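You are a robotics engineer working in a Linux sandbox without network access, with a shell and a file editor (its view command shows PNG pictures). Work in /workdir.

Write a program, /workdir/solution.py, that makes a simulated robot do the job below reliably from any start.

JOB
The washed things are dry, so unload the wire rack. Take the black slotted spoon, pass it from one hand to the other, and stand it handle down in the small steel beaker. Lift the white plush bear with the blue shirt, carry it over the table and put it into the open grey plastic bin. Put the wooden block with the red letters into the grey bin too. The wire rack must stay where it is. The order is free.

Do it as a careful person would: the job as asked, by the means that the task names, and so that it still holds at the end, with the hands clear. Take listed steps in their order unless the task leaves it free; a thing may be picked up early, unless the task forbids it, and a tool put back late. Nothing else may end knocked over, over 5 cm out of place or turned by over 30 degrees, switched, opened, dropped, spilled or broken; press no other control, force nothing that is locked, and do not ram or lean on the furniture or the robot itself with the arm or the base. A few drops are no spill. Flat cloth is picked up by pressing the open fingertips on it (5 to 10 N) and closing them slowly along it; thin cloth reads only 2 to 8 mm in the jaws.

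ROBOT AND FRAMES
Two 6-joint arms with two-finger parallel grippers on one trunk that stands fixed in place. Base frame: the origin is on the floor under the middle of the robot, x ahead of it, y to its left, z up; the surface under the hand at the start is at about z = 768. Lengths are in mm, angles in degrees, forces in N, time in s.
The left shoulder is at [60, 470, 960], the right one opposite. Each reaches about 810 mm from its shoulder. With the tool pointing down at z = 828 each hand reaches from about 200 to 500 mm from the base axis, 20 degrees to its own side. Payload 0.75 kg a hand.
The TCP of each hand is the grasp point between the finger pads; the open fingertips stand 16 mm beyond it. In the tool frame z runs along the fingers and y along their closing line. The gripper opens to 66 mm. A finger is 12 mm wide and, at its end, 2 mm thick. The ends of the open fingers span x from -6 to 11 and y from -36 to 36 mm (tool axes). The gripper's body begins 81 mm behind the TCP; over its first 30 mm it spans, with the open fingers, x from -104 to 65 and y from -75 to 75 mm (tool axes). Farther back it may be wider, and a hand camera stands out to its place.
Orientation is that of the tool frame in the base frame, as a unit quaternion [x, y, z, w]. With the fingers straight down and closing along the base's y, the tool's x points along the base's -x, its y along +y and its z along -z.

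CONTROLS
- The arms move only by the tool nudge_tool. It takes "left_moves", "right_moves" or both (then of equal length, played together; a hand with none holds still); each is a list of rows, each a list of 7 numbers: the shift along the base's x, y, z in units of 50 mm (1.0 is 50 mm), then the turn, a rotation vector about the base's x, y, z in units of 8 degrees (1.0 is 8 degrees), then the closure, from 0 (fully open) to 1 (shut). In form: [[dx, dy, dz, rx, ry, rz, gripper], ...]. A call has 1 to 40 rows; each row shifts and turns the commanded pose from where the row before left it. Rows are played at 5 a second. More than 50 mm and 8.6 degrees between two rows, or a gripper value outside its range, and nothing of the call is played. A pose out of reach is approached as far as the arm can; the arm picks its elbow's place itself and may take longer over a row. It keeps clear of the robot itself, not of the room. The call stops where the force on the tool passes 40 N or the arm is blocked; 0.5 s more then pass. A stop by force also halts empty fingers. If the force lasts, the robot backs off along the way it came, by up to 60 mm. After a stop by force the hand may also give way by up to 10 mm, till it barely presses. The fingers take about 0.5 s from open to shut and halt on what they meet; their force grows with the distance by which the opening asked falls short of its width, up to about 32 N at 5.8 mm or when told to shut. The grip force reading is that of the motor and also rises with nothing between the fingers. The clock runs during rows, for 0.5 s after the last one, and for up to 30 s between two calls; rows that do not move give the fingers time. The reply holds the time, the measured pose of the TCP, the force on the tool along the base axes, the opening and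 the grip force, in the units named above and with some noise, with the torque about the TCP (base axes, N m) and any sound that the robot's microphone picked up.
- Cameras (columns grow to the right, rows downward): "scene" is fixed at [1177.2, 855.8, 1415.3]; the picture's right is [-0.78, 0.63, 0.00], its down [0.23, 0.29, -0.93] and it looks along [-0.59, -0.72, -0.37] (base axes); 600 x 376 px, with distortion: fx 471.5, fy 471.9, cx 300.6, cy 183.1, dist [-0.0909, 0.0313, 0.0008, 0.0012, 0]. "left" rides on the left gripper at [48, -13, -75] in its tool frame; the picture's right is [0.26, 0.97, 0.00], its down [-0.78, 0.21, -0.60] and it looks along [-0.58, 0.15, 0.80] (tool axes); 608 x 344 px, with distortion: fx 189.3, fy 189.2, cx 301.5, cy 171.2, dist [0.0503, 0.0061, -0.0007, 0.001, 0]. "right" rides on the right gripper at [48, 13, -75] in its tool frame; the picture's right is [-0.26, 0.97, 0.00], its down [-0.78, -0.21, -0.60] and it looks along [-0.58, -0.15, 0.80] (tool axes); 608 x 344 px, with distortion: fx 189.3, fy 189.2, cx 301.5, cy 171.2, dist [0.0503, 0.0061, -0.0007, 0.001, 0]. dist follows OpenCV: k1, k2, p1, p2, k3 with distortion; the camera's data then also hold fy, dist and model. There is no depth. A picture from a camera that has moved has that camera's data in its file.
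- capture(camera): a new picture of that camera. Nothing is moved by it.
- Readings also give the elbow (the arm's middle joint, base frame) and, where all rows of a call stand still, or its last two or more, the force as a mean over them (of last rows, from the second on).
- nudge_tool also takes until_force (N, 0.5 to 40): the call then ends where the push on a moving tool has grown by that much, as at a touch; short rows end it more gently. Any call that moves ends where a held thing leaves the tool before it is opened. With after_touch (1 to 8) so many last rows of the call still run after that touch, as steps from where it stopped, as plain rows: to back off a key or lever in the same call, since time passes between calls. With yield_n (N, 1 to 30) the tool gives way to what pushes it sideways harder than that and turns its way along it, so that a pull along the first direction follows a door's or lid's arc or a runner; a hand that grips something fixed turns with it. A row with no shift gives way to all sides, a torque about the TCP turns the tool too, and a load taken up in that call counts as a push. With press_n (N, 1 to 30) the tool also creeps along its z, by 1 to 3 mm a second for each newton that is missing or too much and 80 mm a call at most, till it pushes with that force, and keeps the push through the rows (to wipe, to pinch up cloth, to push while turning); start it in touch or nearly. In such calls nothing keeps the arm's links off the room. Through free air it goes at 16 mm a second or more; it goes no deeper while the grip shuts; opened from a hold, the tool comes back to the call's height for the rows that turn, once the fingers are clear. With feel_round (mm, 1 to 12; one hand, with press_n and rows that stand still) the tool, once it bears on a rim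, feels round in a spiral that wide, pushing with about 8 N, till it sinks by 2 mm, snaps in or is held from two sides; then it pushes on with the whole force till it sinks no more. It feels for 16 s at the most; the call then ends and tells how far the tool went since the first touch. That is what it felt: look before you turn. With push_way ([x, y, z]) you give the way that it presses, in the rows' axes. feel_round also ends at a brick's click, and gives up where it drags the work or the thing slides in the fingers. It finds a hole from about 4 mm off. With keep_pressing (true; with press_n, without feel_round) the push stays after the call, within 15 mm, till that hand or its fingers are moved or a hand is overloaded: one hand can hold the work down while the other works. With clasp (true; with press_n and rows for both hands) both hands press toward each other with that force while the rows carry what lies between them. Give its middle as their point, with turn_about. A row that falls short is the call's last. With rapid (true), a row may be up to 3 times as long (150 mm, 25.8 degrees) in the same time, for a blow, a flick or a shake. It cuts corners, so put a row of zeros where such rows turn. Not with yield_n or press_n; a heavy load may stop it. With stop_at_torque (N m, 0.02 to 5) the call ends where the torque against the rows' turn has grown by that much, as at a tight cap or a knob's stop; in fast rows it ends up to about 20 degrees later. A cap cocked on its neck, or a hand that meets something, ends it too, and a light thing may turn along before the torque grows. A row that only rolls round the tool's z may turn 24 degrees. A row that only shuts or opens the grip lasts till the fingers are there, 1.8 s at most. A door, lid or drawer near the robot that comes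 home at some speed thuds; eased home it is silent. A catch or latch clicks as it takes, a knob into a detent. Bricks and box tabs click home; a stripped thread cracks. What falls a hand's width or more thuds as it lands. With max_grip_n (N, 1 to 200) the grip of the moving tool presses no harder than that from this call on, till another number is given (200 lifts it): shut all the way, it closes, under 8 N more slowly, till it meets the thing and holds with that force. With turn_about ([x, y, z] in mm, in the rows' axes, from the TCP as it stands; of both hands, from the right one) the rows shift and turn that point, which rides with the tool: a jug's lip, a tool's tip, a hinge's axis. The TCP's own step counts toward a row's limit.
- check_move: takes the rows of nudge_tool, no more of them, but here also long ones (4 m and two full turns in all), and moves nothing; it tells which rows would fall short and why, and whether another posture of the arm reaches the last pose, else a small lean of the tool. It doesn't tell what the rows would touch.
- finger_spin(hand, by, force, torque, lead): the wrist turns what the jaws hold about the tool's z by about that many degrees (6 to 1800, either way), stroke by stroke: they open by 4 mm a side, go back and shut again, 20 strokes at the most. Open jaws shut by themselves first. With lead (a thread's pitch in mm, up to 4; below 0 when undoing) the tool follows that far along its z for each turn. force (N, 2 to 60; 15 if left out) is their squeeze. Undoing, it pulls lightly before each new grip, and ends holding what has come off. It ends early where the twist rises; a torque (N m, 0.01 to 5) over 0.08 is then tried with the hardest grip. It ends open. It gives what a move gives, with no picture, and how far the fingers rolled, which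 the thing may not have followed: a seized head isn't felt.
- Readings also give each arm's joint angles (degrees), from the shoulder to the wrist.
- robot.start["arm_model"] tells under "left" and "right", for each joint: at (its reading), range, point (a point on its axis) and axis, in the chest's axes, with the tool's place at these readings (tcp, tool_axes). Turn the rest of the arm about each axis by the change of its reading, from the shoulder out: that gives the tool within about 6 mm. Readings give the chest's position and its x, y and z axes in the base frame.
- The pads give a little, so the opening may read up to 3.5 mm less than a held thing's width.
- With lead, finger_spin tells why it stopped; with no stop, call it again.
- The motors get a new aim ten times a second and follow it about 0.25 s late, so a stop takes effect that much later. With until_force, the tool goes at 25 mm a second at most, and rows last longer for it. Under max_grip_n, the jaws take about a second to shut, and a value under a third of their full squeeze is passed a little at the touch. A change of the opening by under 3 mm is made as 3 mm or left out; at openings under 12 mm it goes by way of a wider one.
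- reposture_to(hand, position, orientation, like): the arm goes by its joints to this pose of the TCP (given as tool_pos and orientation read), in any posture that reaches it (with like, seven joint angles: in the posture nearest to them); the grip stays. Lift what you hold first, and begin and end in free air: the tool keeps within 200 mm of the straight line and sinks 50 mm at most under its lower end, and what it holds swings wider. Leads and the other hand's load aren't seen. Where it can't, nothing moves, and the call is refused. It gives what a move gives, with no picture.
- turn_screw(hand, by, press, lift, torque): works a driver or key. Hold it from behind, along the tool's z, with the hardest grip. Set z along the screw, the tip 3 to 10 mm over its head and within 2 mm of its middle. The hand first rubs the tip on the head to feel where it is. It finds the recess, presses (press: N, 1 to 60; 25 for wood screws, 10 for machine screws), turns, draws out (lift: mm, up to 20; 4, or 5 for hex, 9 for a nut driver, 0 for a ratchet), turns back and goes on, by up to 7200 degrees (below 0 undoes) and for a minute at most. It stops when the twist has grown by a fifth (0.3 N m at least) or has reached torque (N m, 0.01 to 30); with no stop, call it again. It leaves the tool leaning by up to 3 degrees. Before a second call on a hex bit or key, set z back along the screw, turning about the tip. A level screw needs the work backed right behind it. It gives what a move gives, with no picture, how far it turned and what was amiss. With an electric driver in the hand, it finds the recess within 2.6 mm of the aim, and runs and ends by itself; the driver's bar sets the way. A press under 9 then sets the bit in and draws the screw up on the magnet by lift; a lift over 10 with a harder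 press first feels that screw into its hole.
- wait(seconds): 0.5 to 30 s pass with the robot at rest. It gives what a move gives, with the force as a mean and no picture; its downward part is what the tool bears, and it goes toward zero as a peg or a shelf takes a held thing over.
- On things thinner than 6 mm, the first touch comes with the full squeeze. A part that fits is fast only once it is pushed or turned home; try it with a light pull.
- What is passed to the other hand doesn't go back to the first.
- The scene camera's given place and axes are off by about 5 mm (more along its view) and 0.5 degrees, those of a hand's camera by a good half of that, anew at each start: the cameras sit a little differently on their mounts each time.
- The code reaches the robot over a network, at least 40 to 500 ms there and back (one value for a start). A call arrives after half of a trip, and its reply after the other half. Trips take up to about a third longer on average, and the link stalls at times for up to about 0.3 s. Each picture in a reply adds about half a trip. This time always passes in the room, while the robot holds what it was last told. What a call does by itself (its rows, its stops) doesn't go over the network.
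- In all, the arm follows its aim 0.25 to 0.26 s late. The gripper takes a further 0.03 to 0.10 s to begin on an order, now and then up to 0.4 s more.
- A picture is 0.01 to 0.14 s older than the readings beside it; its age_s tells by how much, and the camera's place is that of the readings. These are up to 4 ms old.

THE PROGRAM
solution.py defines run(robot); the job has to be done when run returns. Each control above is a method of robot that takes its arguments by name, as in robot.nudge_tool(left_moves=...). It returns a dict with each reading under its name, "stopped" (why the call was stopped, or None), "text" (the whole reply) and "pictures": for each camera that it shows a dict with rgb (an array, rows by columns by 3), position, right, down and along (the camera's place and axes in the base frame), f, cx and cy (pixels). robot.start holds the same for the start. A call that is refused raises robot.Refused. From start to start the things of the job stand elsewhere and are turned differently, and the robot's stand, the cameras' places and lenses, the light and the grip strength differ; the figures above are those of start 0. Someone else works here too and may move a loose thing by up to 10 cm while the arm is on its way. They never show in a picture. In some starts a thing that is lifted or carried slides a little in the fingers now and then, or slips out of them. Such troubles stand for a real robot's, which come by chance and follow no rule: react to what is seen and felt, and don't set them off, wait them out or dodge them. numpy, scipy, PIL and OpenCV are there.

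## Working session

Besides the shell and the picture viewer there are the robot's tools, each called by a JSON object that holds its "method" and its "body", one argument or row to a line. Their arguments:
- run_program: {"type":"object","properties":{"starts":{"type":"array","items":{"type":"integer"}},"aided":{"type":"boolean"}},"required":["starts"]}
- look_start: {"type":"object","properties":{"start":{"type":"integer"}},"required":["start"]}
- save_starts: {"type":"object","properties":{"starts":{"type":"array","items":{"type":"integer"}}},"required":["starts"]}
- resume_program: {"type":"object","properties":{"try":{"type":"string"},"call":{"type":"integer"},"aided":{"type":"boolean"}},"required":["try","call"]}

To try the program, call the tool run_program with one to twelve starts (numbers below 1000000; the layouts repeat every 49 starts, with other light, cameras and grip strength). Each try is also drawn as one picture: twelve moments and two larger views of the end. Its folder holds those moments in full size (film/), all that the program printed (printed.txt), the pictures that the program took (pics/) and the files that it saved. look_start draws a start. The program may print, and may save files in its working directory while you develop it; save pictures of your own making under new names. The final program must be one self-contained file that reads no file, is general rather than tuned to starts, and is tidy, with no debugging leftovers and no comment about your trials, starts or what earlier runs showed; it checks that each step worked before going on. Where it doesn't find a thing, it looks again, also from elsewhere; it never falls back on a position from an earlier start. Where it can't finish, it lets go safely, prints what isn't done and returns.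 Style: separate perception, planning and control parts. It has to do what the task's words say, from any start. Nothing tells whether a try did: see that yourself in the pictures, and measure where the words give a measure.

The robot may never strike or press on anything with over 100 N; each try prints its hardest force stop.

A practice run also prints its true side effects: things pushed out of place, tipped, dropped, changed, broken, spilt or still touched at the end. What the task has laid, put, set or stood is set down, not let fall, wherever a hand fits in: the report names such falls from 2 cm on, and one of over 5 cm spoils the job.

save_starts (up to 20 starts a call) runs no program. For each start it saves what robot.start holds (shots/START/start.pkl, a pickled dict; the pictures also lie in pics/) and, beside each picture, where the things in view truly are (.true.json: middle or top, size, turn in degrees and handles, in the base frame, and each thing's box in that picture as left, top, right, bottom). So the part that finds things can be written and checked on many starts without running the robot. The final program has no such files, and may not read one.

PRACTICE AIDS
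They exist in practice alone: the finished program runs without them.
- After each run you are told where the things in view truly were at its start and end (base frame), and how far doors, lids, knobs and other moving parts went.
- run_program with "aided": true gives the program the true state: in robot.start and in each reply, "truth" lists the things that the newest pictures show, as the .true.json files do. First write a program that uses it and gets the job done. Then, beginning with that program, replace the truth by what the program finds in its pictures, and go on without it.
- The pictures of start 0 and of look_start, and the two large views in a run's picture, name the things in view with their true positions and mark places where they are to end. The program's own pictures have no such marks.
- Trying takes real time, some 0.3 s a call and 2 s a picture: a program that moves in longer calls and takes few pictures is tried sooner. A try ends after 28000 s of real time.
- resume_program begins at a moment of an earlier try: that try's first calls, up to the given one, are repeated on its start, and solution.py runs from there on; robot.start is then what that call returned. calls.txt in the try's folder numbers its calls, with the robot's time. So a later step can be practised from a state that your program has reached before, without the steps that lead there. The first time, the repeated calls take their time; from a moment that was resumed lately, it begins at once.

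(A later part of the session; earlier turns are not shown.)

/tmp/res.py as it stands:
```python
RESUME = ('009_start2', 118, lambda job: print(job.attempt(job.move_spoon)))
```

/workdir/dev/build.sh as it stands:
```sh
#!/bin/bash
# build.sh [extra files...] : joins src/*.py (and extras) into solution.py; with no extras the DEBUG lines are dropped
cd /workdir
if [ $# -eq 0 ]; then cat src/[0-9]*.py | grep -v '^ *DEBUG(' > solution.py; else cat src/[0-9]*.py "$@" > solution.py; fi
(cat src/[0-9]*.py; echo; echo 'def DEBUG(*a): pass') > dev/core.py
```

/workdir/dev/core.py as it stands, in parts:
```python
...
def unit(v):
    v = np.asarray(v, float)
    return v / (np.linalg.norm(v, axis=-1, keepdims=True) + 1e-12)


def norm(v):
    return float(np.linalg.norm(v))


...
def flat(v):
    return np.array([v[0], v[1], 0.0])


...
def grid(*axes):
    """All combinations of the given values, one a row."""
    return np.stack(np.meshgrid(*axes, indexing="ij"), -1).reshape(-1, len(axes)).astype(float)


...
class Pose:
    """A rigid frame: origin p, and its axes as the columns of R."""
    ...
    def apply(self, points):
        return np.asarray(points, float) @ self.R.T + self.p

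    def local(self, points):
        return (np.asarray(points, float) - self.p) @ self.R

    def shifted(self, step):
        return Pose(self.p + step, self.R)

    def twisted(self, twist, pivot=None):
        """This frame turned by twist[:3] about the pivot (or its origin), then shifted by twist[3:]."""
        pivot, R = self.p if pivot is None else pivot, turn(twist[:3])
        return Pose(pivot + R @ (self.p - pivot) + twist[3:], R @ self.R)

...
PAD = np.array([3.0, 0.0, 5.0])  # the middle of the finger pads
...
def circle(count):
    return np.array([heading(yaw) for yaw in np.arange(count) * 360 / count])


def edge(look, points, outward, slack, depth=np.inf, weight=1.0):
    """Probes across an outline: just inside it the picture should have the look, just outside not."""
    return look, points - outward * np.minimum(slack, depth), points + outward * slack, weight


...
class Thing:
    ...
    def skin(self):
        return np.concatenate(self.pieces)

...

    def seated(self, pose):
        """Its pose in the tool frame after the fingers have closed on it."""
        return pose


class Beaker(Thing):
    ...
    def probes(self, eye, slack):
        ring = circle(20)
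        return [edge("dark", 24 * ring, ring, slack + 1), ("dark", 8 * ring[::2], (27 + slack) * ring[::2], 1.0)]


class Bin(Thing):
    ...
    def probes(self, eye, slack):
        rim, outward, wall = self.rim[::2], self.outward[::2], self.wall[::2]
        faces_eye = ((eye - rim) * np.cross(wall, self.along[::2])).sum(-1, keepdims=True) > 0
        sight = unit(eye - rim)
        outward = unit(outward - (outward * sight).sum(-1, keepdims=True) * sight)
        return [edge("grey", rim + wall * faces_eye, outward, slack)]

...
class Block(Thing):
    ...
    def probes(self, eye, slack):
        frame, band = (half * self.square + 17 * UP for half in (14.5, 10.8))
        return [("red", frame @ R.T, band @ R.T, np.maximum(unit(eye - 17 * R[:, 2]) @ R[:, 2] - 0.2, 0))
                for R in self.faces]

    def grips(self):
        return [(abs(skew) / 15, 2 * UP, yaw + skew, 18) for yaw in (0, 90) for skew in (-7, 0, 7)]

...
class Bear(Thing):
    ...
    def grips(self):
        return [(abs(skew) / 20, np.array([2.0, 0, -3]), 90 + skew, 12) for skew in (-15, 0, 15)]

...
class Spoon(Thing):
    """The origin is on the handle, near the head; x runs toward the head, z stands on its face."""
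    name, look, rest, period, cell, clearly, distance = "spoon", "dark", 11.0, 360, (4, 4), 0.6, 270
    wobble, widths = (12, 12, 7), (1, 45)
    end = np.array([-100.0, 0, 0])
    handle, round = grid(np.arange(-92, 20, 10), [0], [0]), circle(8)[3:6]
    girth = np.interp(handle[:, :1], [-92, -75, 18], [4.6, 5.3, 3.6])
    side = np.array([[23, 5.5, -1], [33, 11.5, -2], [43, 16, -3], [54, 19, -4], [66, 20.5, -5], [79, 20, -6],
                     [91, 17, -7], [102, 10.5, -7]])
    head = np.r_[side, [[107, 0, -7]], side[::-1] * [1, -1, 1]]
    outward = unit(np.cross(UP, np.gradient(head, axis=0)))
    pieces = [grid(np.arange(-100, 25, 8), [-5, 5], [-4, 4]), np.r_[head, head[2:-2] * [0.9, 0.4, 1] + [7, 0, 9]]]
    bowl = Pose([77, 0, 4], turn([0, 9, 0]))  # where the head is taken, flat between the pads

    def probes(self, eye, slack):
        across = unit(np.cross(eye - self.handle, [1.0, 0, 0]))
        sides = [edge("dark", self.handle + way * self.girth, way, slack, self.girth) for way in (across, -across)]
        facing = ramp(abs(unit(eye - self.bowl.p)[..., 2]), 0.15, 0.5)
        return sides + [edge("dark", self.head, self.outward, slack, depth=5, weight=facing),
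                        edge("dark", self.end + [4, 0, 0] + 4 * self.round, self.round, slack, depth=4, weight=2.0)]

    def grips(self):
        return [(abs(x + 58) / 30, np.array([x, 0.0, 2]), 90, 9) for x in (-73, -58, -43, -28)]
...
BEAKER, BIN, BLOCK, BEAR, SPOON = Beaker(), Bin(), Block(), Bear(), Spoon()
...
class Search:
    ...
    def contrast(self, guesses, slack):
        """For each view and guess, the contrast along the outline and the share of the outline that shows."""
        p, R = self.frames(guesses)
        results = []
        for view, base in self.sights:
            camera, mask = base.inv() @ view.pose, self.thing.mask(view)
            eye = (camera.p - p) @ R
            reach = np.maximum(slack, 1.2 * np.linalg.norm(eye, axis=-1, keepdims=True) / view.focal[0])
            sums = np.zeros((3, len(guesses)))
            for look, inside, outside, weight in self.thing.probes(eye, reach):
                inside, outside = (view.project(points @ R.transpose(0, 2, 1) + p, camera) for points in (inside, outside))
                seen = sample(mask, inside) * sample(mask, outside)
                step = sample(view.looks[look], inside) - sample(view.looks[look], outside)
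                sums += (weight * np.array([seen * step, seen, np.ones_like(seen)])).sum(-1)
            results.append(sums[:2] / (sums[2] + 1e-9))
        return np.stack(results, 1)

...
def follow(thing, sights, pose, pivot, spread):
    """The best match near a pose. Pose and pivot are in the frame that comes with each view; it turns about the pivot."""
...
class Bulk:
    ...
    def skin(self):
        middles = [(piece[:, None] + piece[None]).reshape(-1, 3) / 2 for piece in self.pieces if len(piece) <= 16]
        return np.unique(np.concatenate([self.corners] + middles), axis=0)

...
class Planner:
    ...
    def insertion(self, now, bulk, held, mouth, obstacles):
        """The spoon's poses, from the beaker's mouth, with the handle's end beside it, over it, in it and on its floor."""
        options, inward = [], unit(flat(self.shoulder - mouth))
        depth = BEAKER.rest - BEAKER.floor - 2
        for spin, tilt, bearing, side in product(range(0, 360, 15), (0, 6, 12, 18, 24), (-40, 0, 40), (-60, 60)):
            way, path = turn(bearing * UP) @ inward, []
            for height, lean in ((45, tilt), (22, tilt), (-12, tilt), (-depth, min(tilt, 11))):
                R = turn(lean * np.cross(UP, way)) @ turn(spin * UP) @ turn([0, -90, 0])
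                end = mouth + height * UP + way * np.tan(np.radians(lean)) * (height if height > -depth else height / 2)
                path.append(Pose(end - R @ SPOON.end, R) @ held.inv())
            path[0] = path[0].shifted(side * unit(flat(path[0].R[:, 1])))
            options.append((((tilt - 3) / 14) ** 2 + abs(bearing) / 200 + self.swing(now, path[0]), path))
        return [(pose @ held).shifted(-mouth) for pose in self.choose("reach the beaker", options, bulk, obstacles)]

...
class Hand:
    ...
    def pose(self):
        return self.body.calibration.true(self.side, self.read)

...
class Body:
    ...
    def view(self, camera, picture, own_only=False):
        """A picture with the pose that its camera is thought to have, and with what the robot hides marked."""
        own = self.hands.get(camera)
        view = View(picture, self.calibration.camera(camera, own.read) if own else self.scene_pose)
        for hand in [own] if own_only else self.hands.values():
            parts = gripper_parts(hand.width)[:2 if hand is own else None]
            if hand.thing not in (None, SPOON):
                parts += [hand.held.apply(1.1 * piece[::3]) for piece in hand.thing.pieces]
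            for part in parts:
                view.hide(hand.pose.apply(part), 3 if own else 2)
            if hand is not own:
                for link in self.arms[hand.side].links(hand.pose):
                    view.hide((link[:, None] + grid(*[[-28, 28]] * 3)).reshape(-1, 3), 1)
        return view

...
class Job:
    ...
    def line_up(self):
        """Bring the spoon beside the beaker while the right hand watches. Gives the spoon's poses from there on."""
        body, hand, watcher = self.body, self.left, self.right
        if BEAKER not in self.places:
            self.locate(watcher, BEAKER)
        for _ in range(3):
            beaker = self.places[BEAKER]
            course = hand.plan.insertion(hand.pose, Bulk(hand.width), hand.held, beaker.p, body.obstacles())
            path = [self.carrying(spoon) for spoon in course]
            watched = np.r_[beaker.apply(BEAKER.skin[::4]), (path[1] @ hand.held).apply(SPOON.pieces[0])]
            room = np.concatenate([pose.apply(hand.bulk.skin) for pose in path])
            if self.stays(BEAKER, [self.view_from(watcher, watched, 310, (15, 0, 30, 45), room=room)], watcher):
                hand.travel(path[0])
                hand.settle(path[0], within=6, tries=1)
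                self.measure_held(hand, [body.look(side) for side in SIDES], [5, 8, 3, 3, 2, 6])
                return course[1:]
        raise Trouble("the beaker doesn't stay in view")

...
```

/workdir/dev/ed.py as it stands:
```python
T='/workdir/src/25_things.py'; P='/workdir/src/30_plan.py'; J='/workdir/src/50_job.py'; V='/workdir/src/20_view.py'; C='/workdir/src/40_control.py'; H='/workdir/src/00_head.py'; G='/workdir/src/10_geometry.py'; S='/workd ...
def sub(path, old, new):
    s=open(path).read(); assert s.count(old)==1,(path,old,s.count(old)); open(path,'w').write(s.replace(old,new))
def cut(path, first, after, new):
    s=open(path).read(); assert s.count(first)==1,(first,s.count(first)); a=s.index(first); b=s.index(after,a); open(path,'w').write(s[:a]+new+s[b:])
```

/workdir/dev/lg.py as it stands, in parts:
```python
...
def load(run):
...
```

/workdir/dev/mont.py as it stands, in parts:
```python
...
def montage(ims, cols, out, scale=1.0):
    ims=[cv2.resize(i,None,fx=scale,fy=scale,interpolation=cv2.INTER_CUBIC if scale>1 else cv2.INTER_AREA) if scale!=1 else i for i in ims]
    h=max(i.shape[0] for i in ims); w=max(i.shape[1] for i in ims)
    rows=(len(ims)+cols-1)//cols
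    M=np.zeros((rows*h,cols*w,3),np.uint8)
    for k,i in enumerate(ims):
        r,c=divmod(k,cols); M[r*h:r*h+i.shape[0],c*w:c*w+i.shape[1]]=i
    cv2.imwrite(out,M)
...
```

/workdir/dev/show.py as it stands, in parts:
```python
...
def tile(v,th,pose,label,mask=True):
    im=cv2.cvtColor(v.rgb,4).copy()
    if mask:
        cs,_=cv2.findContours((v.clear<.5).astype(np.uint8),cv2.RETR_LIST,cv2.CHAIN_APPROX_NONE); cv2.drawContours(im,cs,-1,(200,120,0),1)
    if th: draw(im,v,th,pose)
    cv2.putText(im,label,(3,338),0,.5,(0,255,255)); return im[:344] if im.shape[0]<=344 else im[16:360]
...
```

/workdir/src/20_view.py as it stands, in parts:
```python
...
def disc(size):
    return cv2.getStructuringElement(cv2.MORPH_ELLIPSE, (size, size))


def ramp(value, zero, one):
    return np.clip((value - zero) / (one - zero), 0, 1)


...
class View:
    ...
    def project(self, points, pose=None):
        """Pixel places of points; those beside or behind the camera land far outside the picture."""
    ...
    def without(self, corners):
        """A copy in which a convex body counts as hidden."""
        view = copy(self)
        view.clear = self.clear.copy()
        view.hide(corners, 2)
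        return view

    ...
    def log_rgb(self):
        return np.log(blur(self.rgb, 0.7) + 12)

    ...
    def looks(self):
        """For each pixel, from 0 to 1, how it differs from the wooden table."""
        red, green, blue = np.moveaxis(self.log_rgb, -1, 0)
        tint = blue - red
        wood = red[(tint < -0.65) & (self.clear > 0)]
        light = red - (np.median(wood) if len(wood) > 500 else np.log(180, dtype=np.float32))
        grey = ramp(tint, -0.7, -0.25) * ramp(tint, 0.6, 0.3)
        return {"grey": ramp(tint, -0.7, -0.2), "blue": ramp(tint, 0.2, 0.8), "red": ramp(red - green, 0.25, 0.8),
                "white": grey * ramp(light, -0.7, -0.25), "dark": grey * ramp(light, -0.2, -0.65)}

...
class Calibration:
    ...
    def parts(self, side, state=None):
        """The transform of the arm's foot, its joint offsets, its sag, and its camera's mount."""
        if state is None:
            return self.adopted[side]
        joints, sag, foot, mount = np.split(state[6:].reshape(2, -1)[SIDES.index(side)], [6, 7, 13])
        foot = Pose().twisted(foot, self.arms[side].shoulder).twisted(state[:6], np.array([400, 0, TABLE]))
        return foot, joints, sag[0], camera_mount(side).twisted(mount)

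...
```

View /workdir/view/a.png

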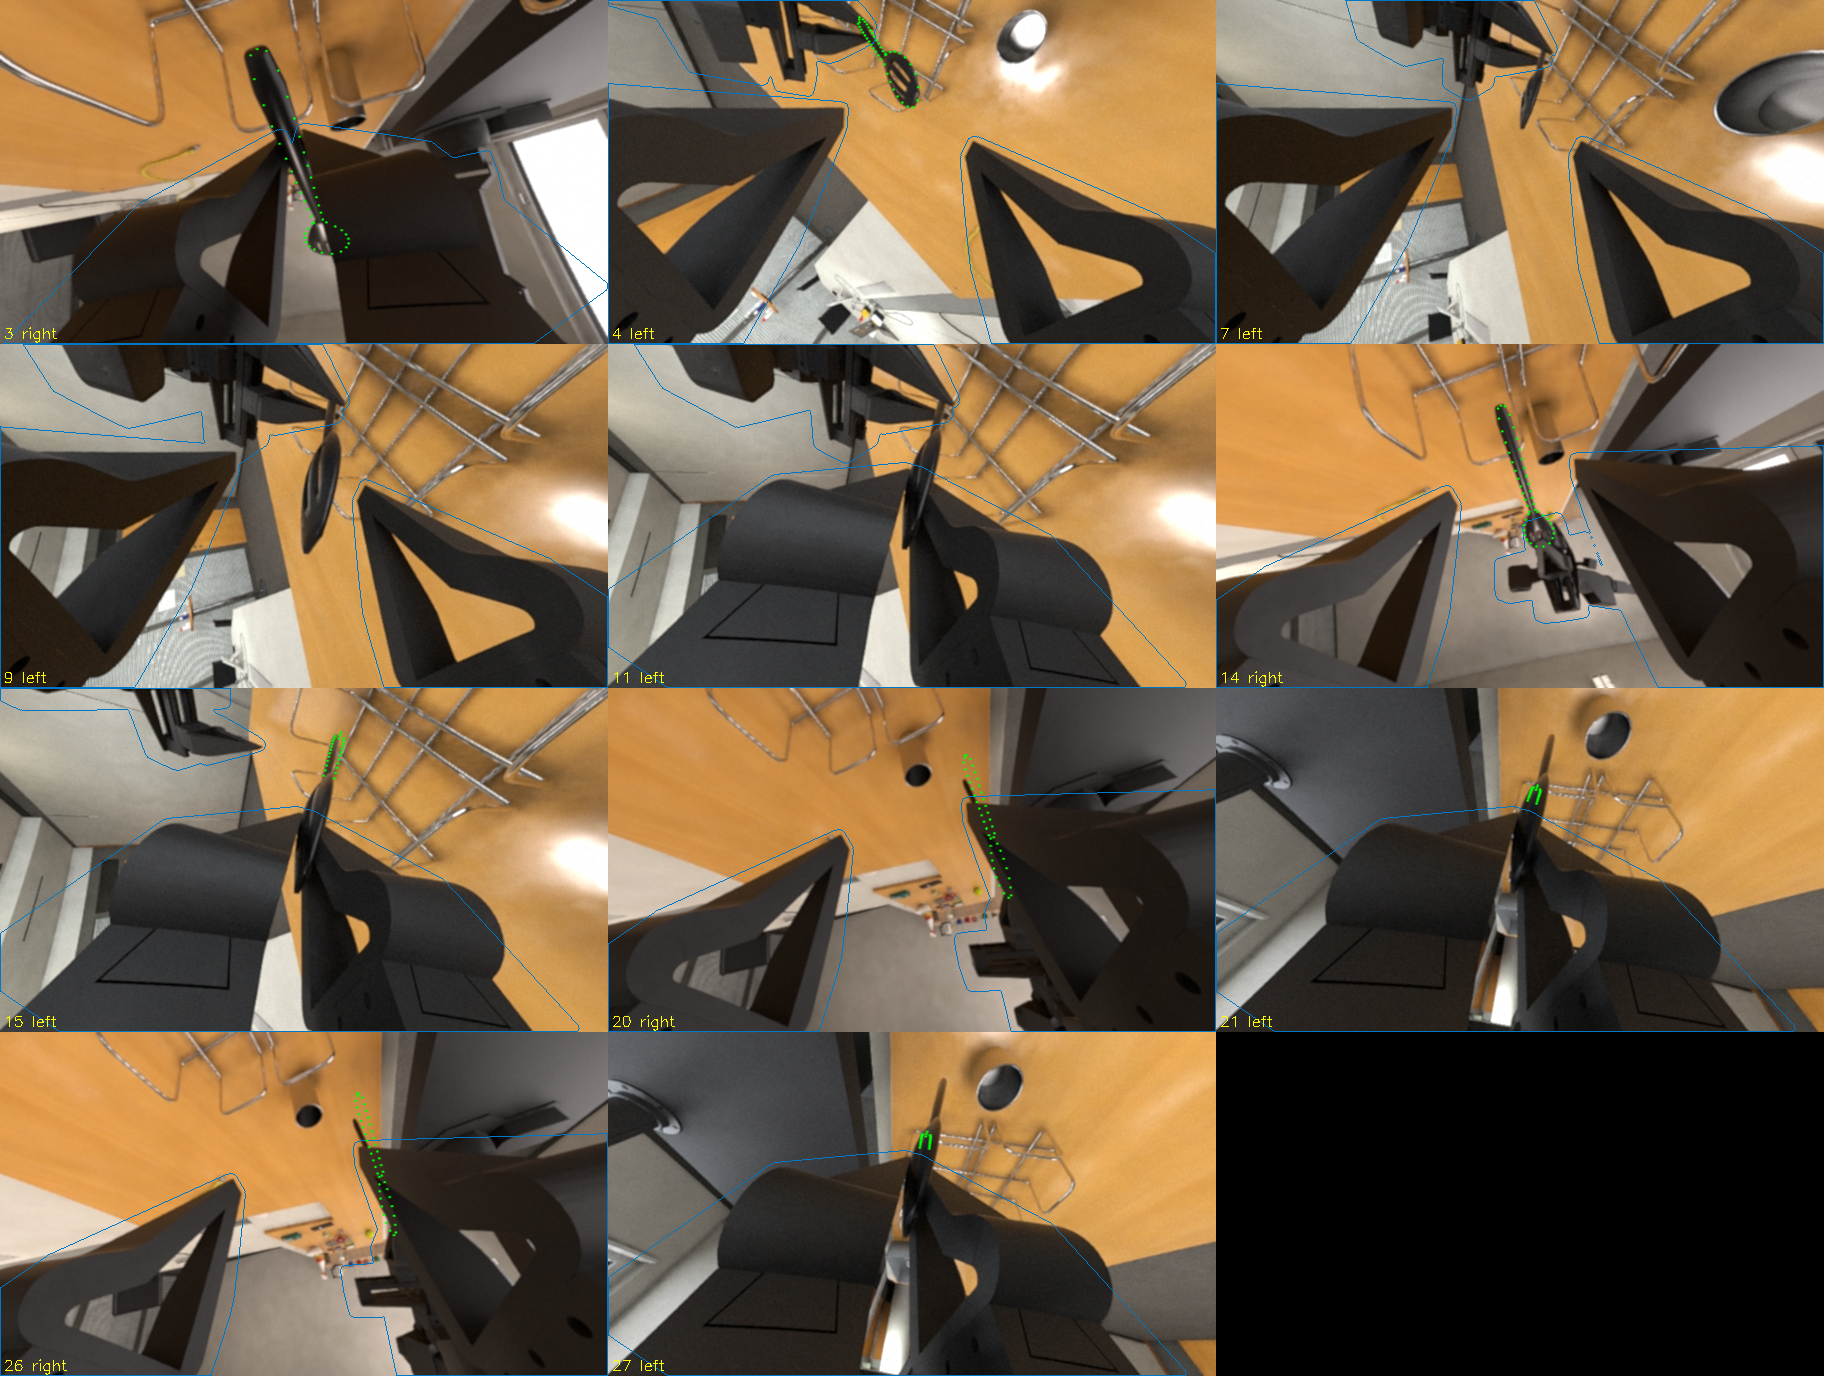

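```bash
cd /workdir; cat > /tmp/a.py <<'EOF'
import sys; sys.path.insert(0,'/workdir/dev')
from show import *
log,V=load('011_start2'); ims=[]
for v in V:
    if v.n in (15,21,27):
        r=v.log_rgb[...,0]; c=(slice(20,140),slice(270,390))
        wood=cv2.morphologyEx(r,cv2.MORPH_CLOSE,disc(21))
        for m in (cv2.cvtColor(v.rgb,4)[c], v.looks['dark'][c]*255, ramp(wood-r,0.1,0.5)[c]*255, v.looks['grey'][c]*255):
            m=m.astype(np.uint8); m=cv2.cvtColor(m,8) if m.ndim==2 else m
            ims.append(cv2.resize(m,None,fx=3,fy=3,interpolation=cv2.INTER_NEAREST))
        print(v.rgb[62,322:342].T)
montage(ims,4,'/workdir/view/a.png')
EOF
python /tmp/a.py; grep -h "width" runs/00[4-9]*/printed.txt | head -20
```

```text
[[215 214 215 215 211 199 166 120  95  87  83  83  88 104 128 144 149 148 145 146]
 [158 159 160 159 158 152 130  94  76  72  68  68  69  79  98 110 111 108 108 116]
 [ 81  83  84  86  90  92  83  64  53  53  54  54  52  57  70  74  68  64  66  83]]
[[194 194 192 194 194 181 152 122 102  92  86  87  96 119 155 189 199 202 204 204]
 [139 141 140 140 140 132 110  88  73  66  62  61  67  85 111 137 147 148 150 150]
 [ 73  74  73  73  73  72  61  49  41  39  36  35  37  47  63  78  78  76  75  76]]
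[[201 202 201 205 203 189 155 120 104  94  89  89  98 124 161 193 203 206 210 211]
 [144 145 144 149 146 137 111  84  74  67  64  64  68  89 119 143 149 149 153 154]
 [ 74  75  75  81  83  78  62  47  43  38  36  35  36  48  66  80  78  76  77  76]]
left_width: 65.9
right_width: 65.9
dict_keys(['stopped', 'text', 't', 'left_tool_pos', 'left_orientation', 'left_wrist_force', 'left_torque', 'left_width', 'left_grip_force', 'left_joint angles', 'left_elbow', 'right_tool_pos', 'right_orientation', 'right_wrist_force', 'right_torque', 'right_width', 'right_grip_force', 'right_joint angles', 'right_elbow', "left joints allow a turn about the tool's z of", 'chest position', 'chest axes', 'truth', 'pictures'])
  width 11.8 29.2 [2.1 0.8 3.4]
  width 11.8
  width 11.8
  width 11.6
  width 11.6 [-0.2 -0.3  0.1 -0.9 -0.3 -0.6]
  width 32.9 32.0 [ 0.3 -0.2 -1.1]
  width 32.9
  width 32.9
  width 32.9 [-0.1 -1.7  0.1  5.9  0.5 11.6]
  width 0.0 25.0 [11.4  5.9 21. ]
  width 0.0
  width 0.0
  width 0.0
  [17 58s] took right width 10.6 [6.5 1.1 1.6]
  [45 125s] took right width 33.6 [ 0.4  0.  12. ]
  [73 191s] took right width 8.2 [-51.7   0.   16. ]
  [18 55s] took right width 10.3 [ 5.7 -1.1  1.2]
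```

View /workdir/view/a.png

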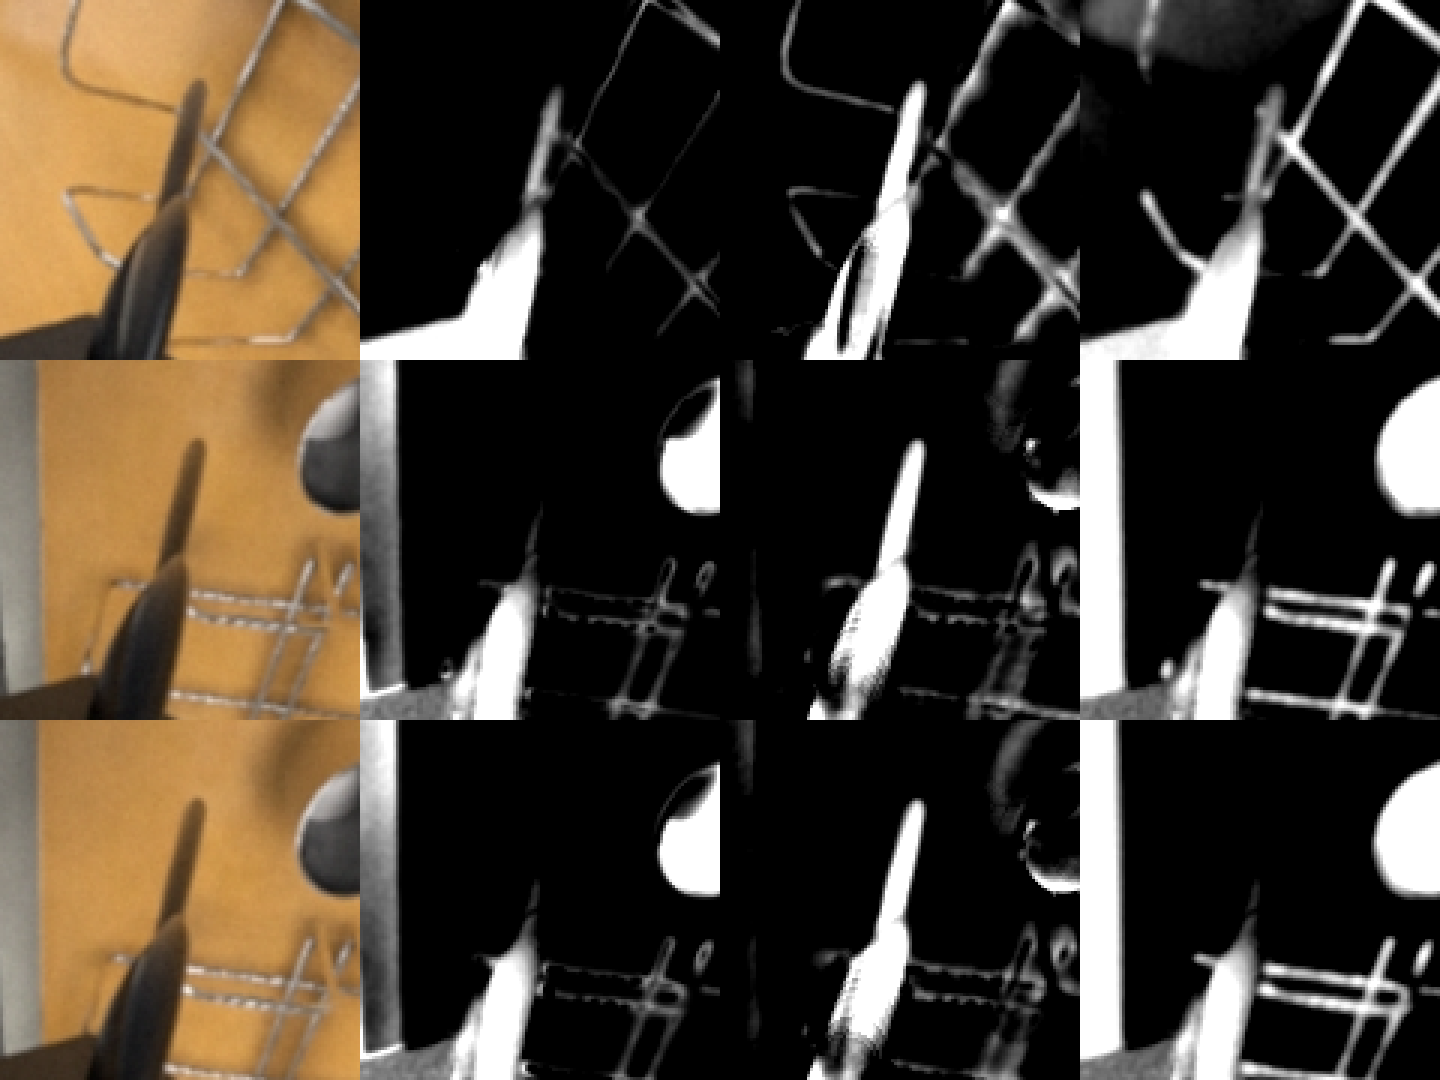

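```bash
cd /workdir; python dev/t_find.py spoon rl 130 | tail -1; python - <<'EOF'
import sys; sys.path.insert(0,'dev')
from ed import *
sub(V,'''        return {"grey": ramp(tint, -0.7, -0.2), "blue": ramp(tint, 0.2, 0.8), "red": ramp(red - green, 0.25, 0.8),
                "white": grey * ramp(light, -0.7, -0.25), "dark": grey * ramp(light, -0.2, -0.65)}''',
'''        dark = grey * ramp(light, -0.2, -0.65)
        streak = ramp(cv2.morphologyEx(red, cv2.MORPH_BLACKHAT, disc(21)), 0.25, 0.7)
        return {"grey": ramp(tint, -0.7, -0.2), "blue": ramp(tint, 0.2, 0.8), "red": ramp(red - green, 0.25, 0.8),
                "white": grey * ramp(light, -0.7, -0.25), "dark": dark, "dark streak": np.maximum(dark, streak)}''')
cut(T,'''        across = unit(np.cross(eye - self.handle''','''    def grips(self):
        return [(abs(x + 58)''','''        across = unit(np.cross(eye - self.handle, [1.0, 0, 0]))
        facing = ramp(abs(unit(eye - self.bowl.p)[..., 2]), 0.15, 0.5)
        return [edge("dark streak", self.handle + way * self.girth, way, slack, self.girth) for way in (across, -across)] + [
            edge("dark streak", self.end + [4, 0, 0] + 4 * self.round, self.round, slack, depth=4, weight=2.0),
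            edge("dark", self.head, self.outward, slack, depth=5, weight=facing)]

''')
sub(T,'(12, 12, 7), (1, 45)','(12, 12, 7), (0.3, 45)')
sub(T,'''                sums += (weight * np.array([seen * step, seen, np.ones_like(seen)])).sum(-1)
            results.append(sums[:2] / (sums[2] + 1e-9))''','''                sums, count = sums + (weight * np.array([seen * step, seen])).sum(-1), count + seen.shape[-1]
            results.append(sums / count)''')
sub(T,'sums = np.zeros((3, len(guesses)))','sums = count = 0')
sub(T,'np.maximum(unit(eye - 17 * R[:, 2]) @ R[:, 2] - 0.2, 0))','5.5 * np.maximum(unit(eye - 17 * R[:, 2]) @ R[:, 2] - 0.2, 0))')
sub(C,'''            for part in parts:''','''            elif hand.thing and hand is own and SPOON.by_head(hand.held):
                parts.append(hand.held.apply(SPOON.pieces[1]))
            for part in parts:''')
sub(T,'''    def seated(self, pose):
        if abs(pose.R[1, 2]) > abs(pose.R[1, 1]):
''','''    def by_head(self, held):
        return abs(held.R[1, 2]) > abs(held.R[1, 1])

    def seated(self, pose):
        if self.by_head(pose):
''')
sub(J,'''            watched = np.r_[beaker.apply(BEAKER.skin[::4]), (path[1] @ hand.held).apply(SPOON.pieces[0])]
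''','''            handles = [(pose @ hand.held).apply(SPOON.pieces[0][::3]) for pose in path[:2]]
            watched = np.concatenate([beaker.apply(BEAKER.skin[::5]), *handles])
''')
sub(P,'''for spin, tilt, bearing, side in product(range(0, 360, 15), (0, 6, 12, 18, 24), (-40, 0, 40), (-60, 60)):''','''for spin, tilt, bearing in product(range(0, 360, 15), (0, 6, 12, 18, 24), (-40, 0, 40)):''')
sub(P,'''            path[0] = path[0].shifted(side * unit(flat(path[0].R[:, 1])))
''','''            sideways = unit(flat(path[0].R[:, 1]))
            path[0] = path[0].shifted(55 * sideways * np.sign(sideways[0] * (480 - mouth[0])))
''')
EOF
dev/build.sh dev/logwrap.py /tmp/res.py; python dev/t_find.py spoon rl 130 | tail -1;  python dev/t_find.py block rl 130 | tail -1
cat > dev/t_held.py <<'EOF'
import sys; sys.path.insert(0,'/workdir/dev')
from show import *
log,V=load('011_start2')
raw=pickle.load(open('/workdir/runs/011_start2/log.pkl','rb'))
held=Pose(*raw[3][12]['hands']['left'][3]); print(held.apply(SPOON.end)); ims=[]
for v in V:
    if v.side=='left' and v.n in (15,21,27,33,39,45):
        b=v.hands['left'][0]; v=v.without((b@held).apply(SPOON.pieces[1]))
        for h in (held,held.twisted(np.array([4,12,0,0,0,3.]),PAD),held.twisted(np.array([-4,-8,0,0,0,3.]),PAD)):
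            f=follow(SPOON,[(v,b)],h,PAD,[5,8,3,3,2,6]); print(v.n,'%.2f %.2f'%(f.contrast,f.shown),f.pose.apply(SPOON.end))
        ims.append(tile(v,SPOON,b@f.pose,str(v.n)))
montage(ims,3,'/workdir/view/a.png')
EOF
python dev/t_held.py
```

```text
spoon 119 visible 43 good 14 false 0 contrast [0.67 0.75 0.81] wrong [0.5  0.59 0.91] err [-2.28 -0.34 -2.12  3.21] [3.05 0.84 1.13 1.94] time 0.30
spoon 119 visible 59 good 13 false 0 contrast [0.7  0.77 0.84] wrong [0.41 0.5  0.75] err [-0.11 -0.3  -1.04  1.63] [2.37 0.75 1.43 2.47] time 0.30
block 119 visible 47 good 3 false 0 contrast [0.32 0.41 0.62] wrong [0.04 0.12 0.16] err [0.37 0.25 0.14 0.36] [0.51 0.47 0.36 0.98] time 0.12
[ 35.3  31.6 175.6]
15 0.33 0.60 [ 37.9  33.  175.2]
15 0.32 0.59 [ 38.6  33.3 177.5]
15 0.35 0.55 [ 30.6  33.7 178.5]
21 0.37 0.57 [ 33.   32.2 174.9]
21 0.34 0.61 [ 40.4  32.5 176.4]
21 0.38 0.57 [ 29.1  33.6 181.3]
27 0.39 0.59 [ 33.9  31.8 178.3]
27 0.36 0.59 [ 36.9  32.1 179.3]
27 0.39 0.59 [ 32.3  32.7 182.3]
33 0.38 0.59 [ 33.1  30.8 177.4]
33 0.39 0.59 [ 34.1  31.2 181.7]
33 0.39 0.59 [ 29.4  32.1 182.5]
39 0.38 0.59 [ 34.2  32.6 179.6]
39 0.35 0.59 [ 36.6  32.7 180.1]
39 0.39 0.55 [ 29.2  33.1 180.2]
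45 0.35 0.61 [ 37.6  33.7 177.9]
45 0.34 0.61 [ 38.9  33.4 178.8]
45 0.35 0.57 [ 28.6  35.2 184. ]
```

```bash
cd /workdir; cat > /tmp/a.py <<'EOF'
import sys; sys.path.insert(0,'/workdir/dev')
from show import *
log,V=load('011_start2')
raw=pickle.load(open('/workdir/runs/011_start2/log.pkl','rb'))
held=Pose(*raw[3][12]['hands']['left'][3]); ims=[]
for v in V:
    if v.side=='left' and v.n in (15,21):
        b=v.hands['left'][0]; v=v.without((b@held).apply(SPOON.pieces[1]))
        f=follow(SPOON,[(v,b)],held,PAD,[5,8,3,3,2,6]); pose=b@f.pose
        for m in (cv2.cvtColor(v.rgb,4), cv2.cvtColor((v.looks['dark streak']*(100+155*v.clear)).astype(np.uint8),8)):
            im=cv2.resize(m[35:125,290:370],None,fx=8,fy=8,interpolation=cv2.INTER_NEAREST)
            eye=pose.local(v.pose.p)[None,None]; reach=np.maximum(1.5,1.2*norm(eye)/189)*np.ones((1,1,1))
            for look,i,o,w in SPOON.probes(eye,reach)[:3]:
                for pts,col in ((i,(0,255,0)),(o,(0,0,255))):
                    for u in v.project(pose.apply(pts.reshape(-1,3))): cv2.circle(im,(int((u[0]-289.5)*8),int((u[1]-34.5)*8)),2,col,-1)
            ims.append(im)
montage(ims,4,'/workdir/view/a.png')
EOF
python /tmp/a.py
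```

```text
(no output)
```

View /workdir/view/a.png

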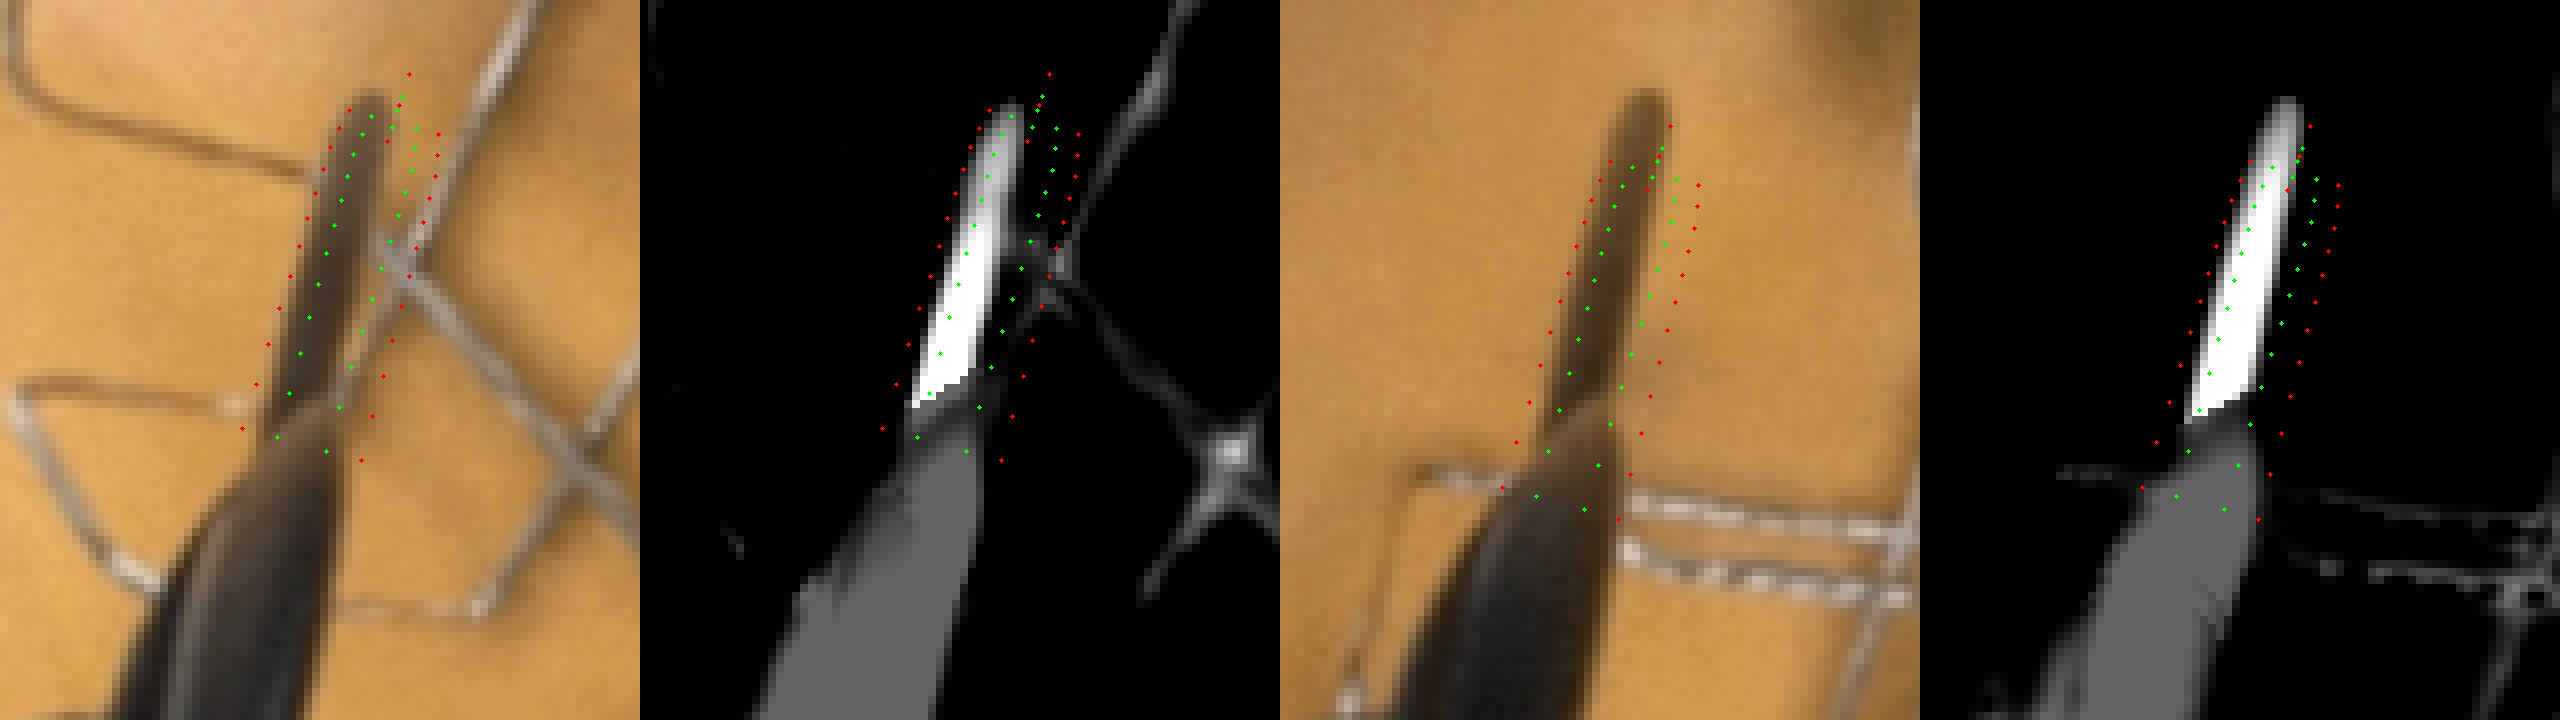

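```bash
cd /workdir; python - <<'EOF'
import sys; sys.path.insert(0,'dev')
from ed import *
sub(V,'disc(21)), 0.25, 0.7)','disc(21)), 0.2, 0.55)')
cut(T,'''        across = unit(np.cross(eye - self.handle''','''    def grips(self):
        return [(abs(x + 58)''','''        across = unit(np.cross(eye - self.handle, [1.0, 0, 0]))
        girth = self.girth * np.linalg.norm(across * self.section, axis=-1, keepdims=True)
        sides = [edge("dark streak", self.handle + way * girth, way, slack, girth) for way in (across, -across)]
        onward = unit(np.cross(eye - self.end, across[:, :1]))
        middle = self.end + [4, 0, 0]
        reach = 4 * np.linalg.norm(onward * self.section, axis=-1, keepdims=True)
        tip = middle + onward * reach + across[:, :1] * [[-1], [0], [1]]
        facing = ramp(abs(unit(eye - self.bowl.p)[..., 2]), 0.15, 0.5)
        return sides + [edge("dark streak", tip, onward, 1.5 * slack, weight=2.0),
                        edge("dark", self.head, self.outward, slack, depth=5, weight=facing)]

''')
sub(T,"handle, round = grid(np.arange(-92, 20, 10), [0], [0]), circle(8)[3:6]","handle, section = grid(np.arange(-92, 20, 10), [0], [0]), np.array([1, 1, 0.58])")
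EOF
dev/build.sh dev/logwrap.py /tmp/res.py; python dev/t_find.py spoon rl 130 | tail -1; python dev/t_held.py; python /tmp/a.py
```

```text
spoon 119 visible 58 good 13 false 0 contrast [0.64 0.73 0.82] wrong [0.43 0.58 0.72] err [-0.17 -0.87 -0.31  1.23] [1.55 0.44 1.95 1.85] time 0.34
[ 35.3  31.6 175.6]
15 0.89 0.60 [ 34.   30.9 179.7]
15 0.91 0.61 [ 33.6  31.1 184.3]
15 0.91 0.61 [ 33.5  30.9 181.9]
21 0.92 0.61 [ 35.8  29.8 180.5]
21 0.89 0.61 [ 35.4  30.2 181.1]
21 0.92 0.60 [ 36.1  29.  175.6]
27 0.93 0.61 [ 35.   28.9 180.5]
27 0.93 0.60 [ 35.2  29.1 178.7]
27 0.94 0.65 [ 34.9  29.4 179.2]
33 0.93 0.64 [ 34.7  28.9 182.8]
33 0.93 0.64 [ 34.7  28.9 182.6]
33 0.93 0.66 [ 34.3  29.4 184.3]
39 0.91 0.61 [ 34.7  30.3 180.8]
39 0.92 0.61 [ 34.9  29.5 179.9]
39 0.93 0.61 [ 34.7  29.7 178.7]
45 0.93 0.57 [ 34.8  29.7 172.4]
45 0.95 0.59 [ 34.7  29.5 176.3]
45 0.95 0.58 [ 34.7  29.7 174.6]
```

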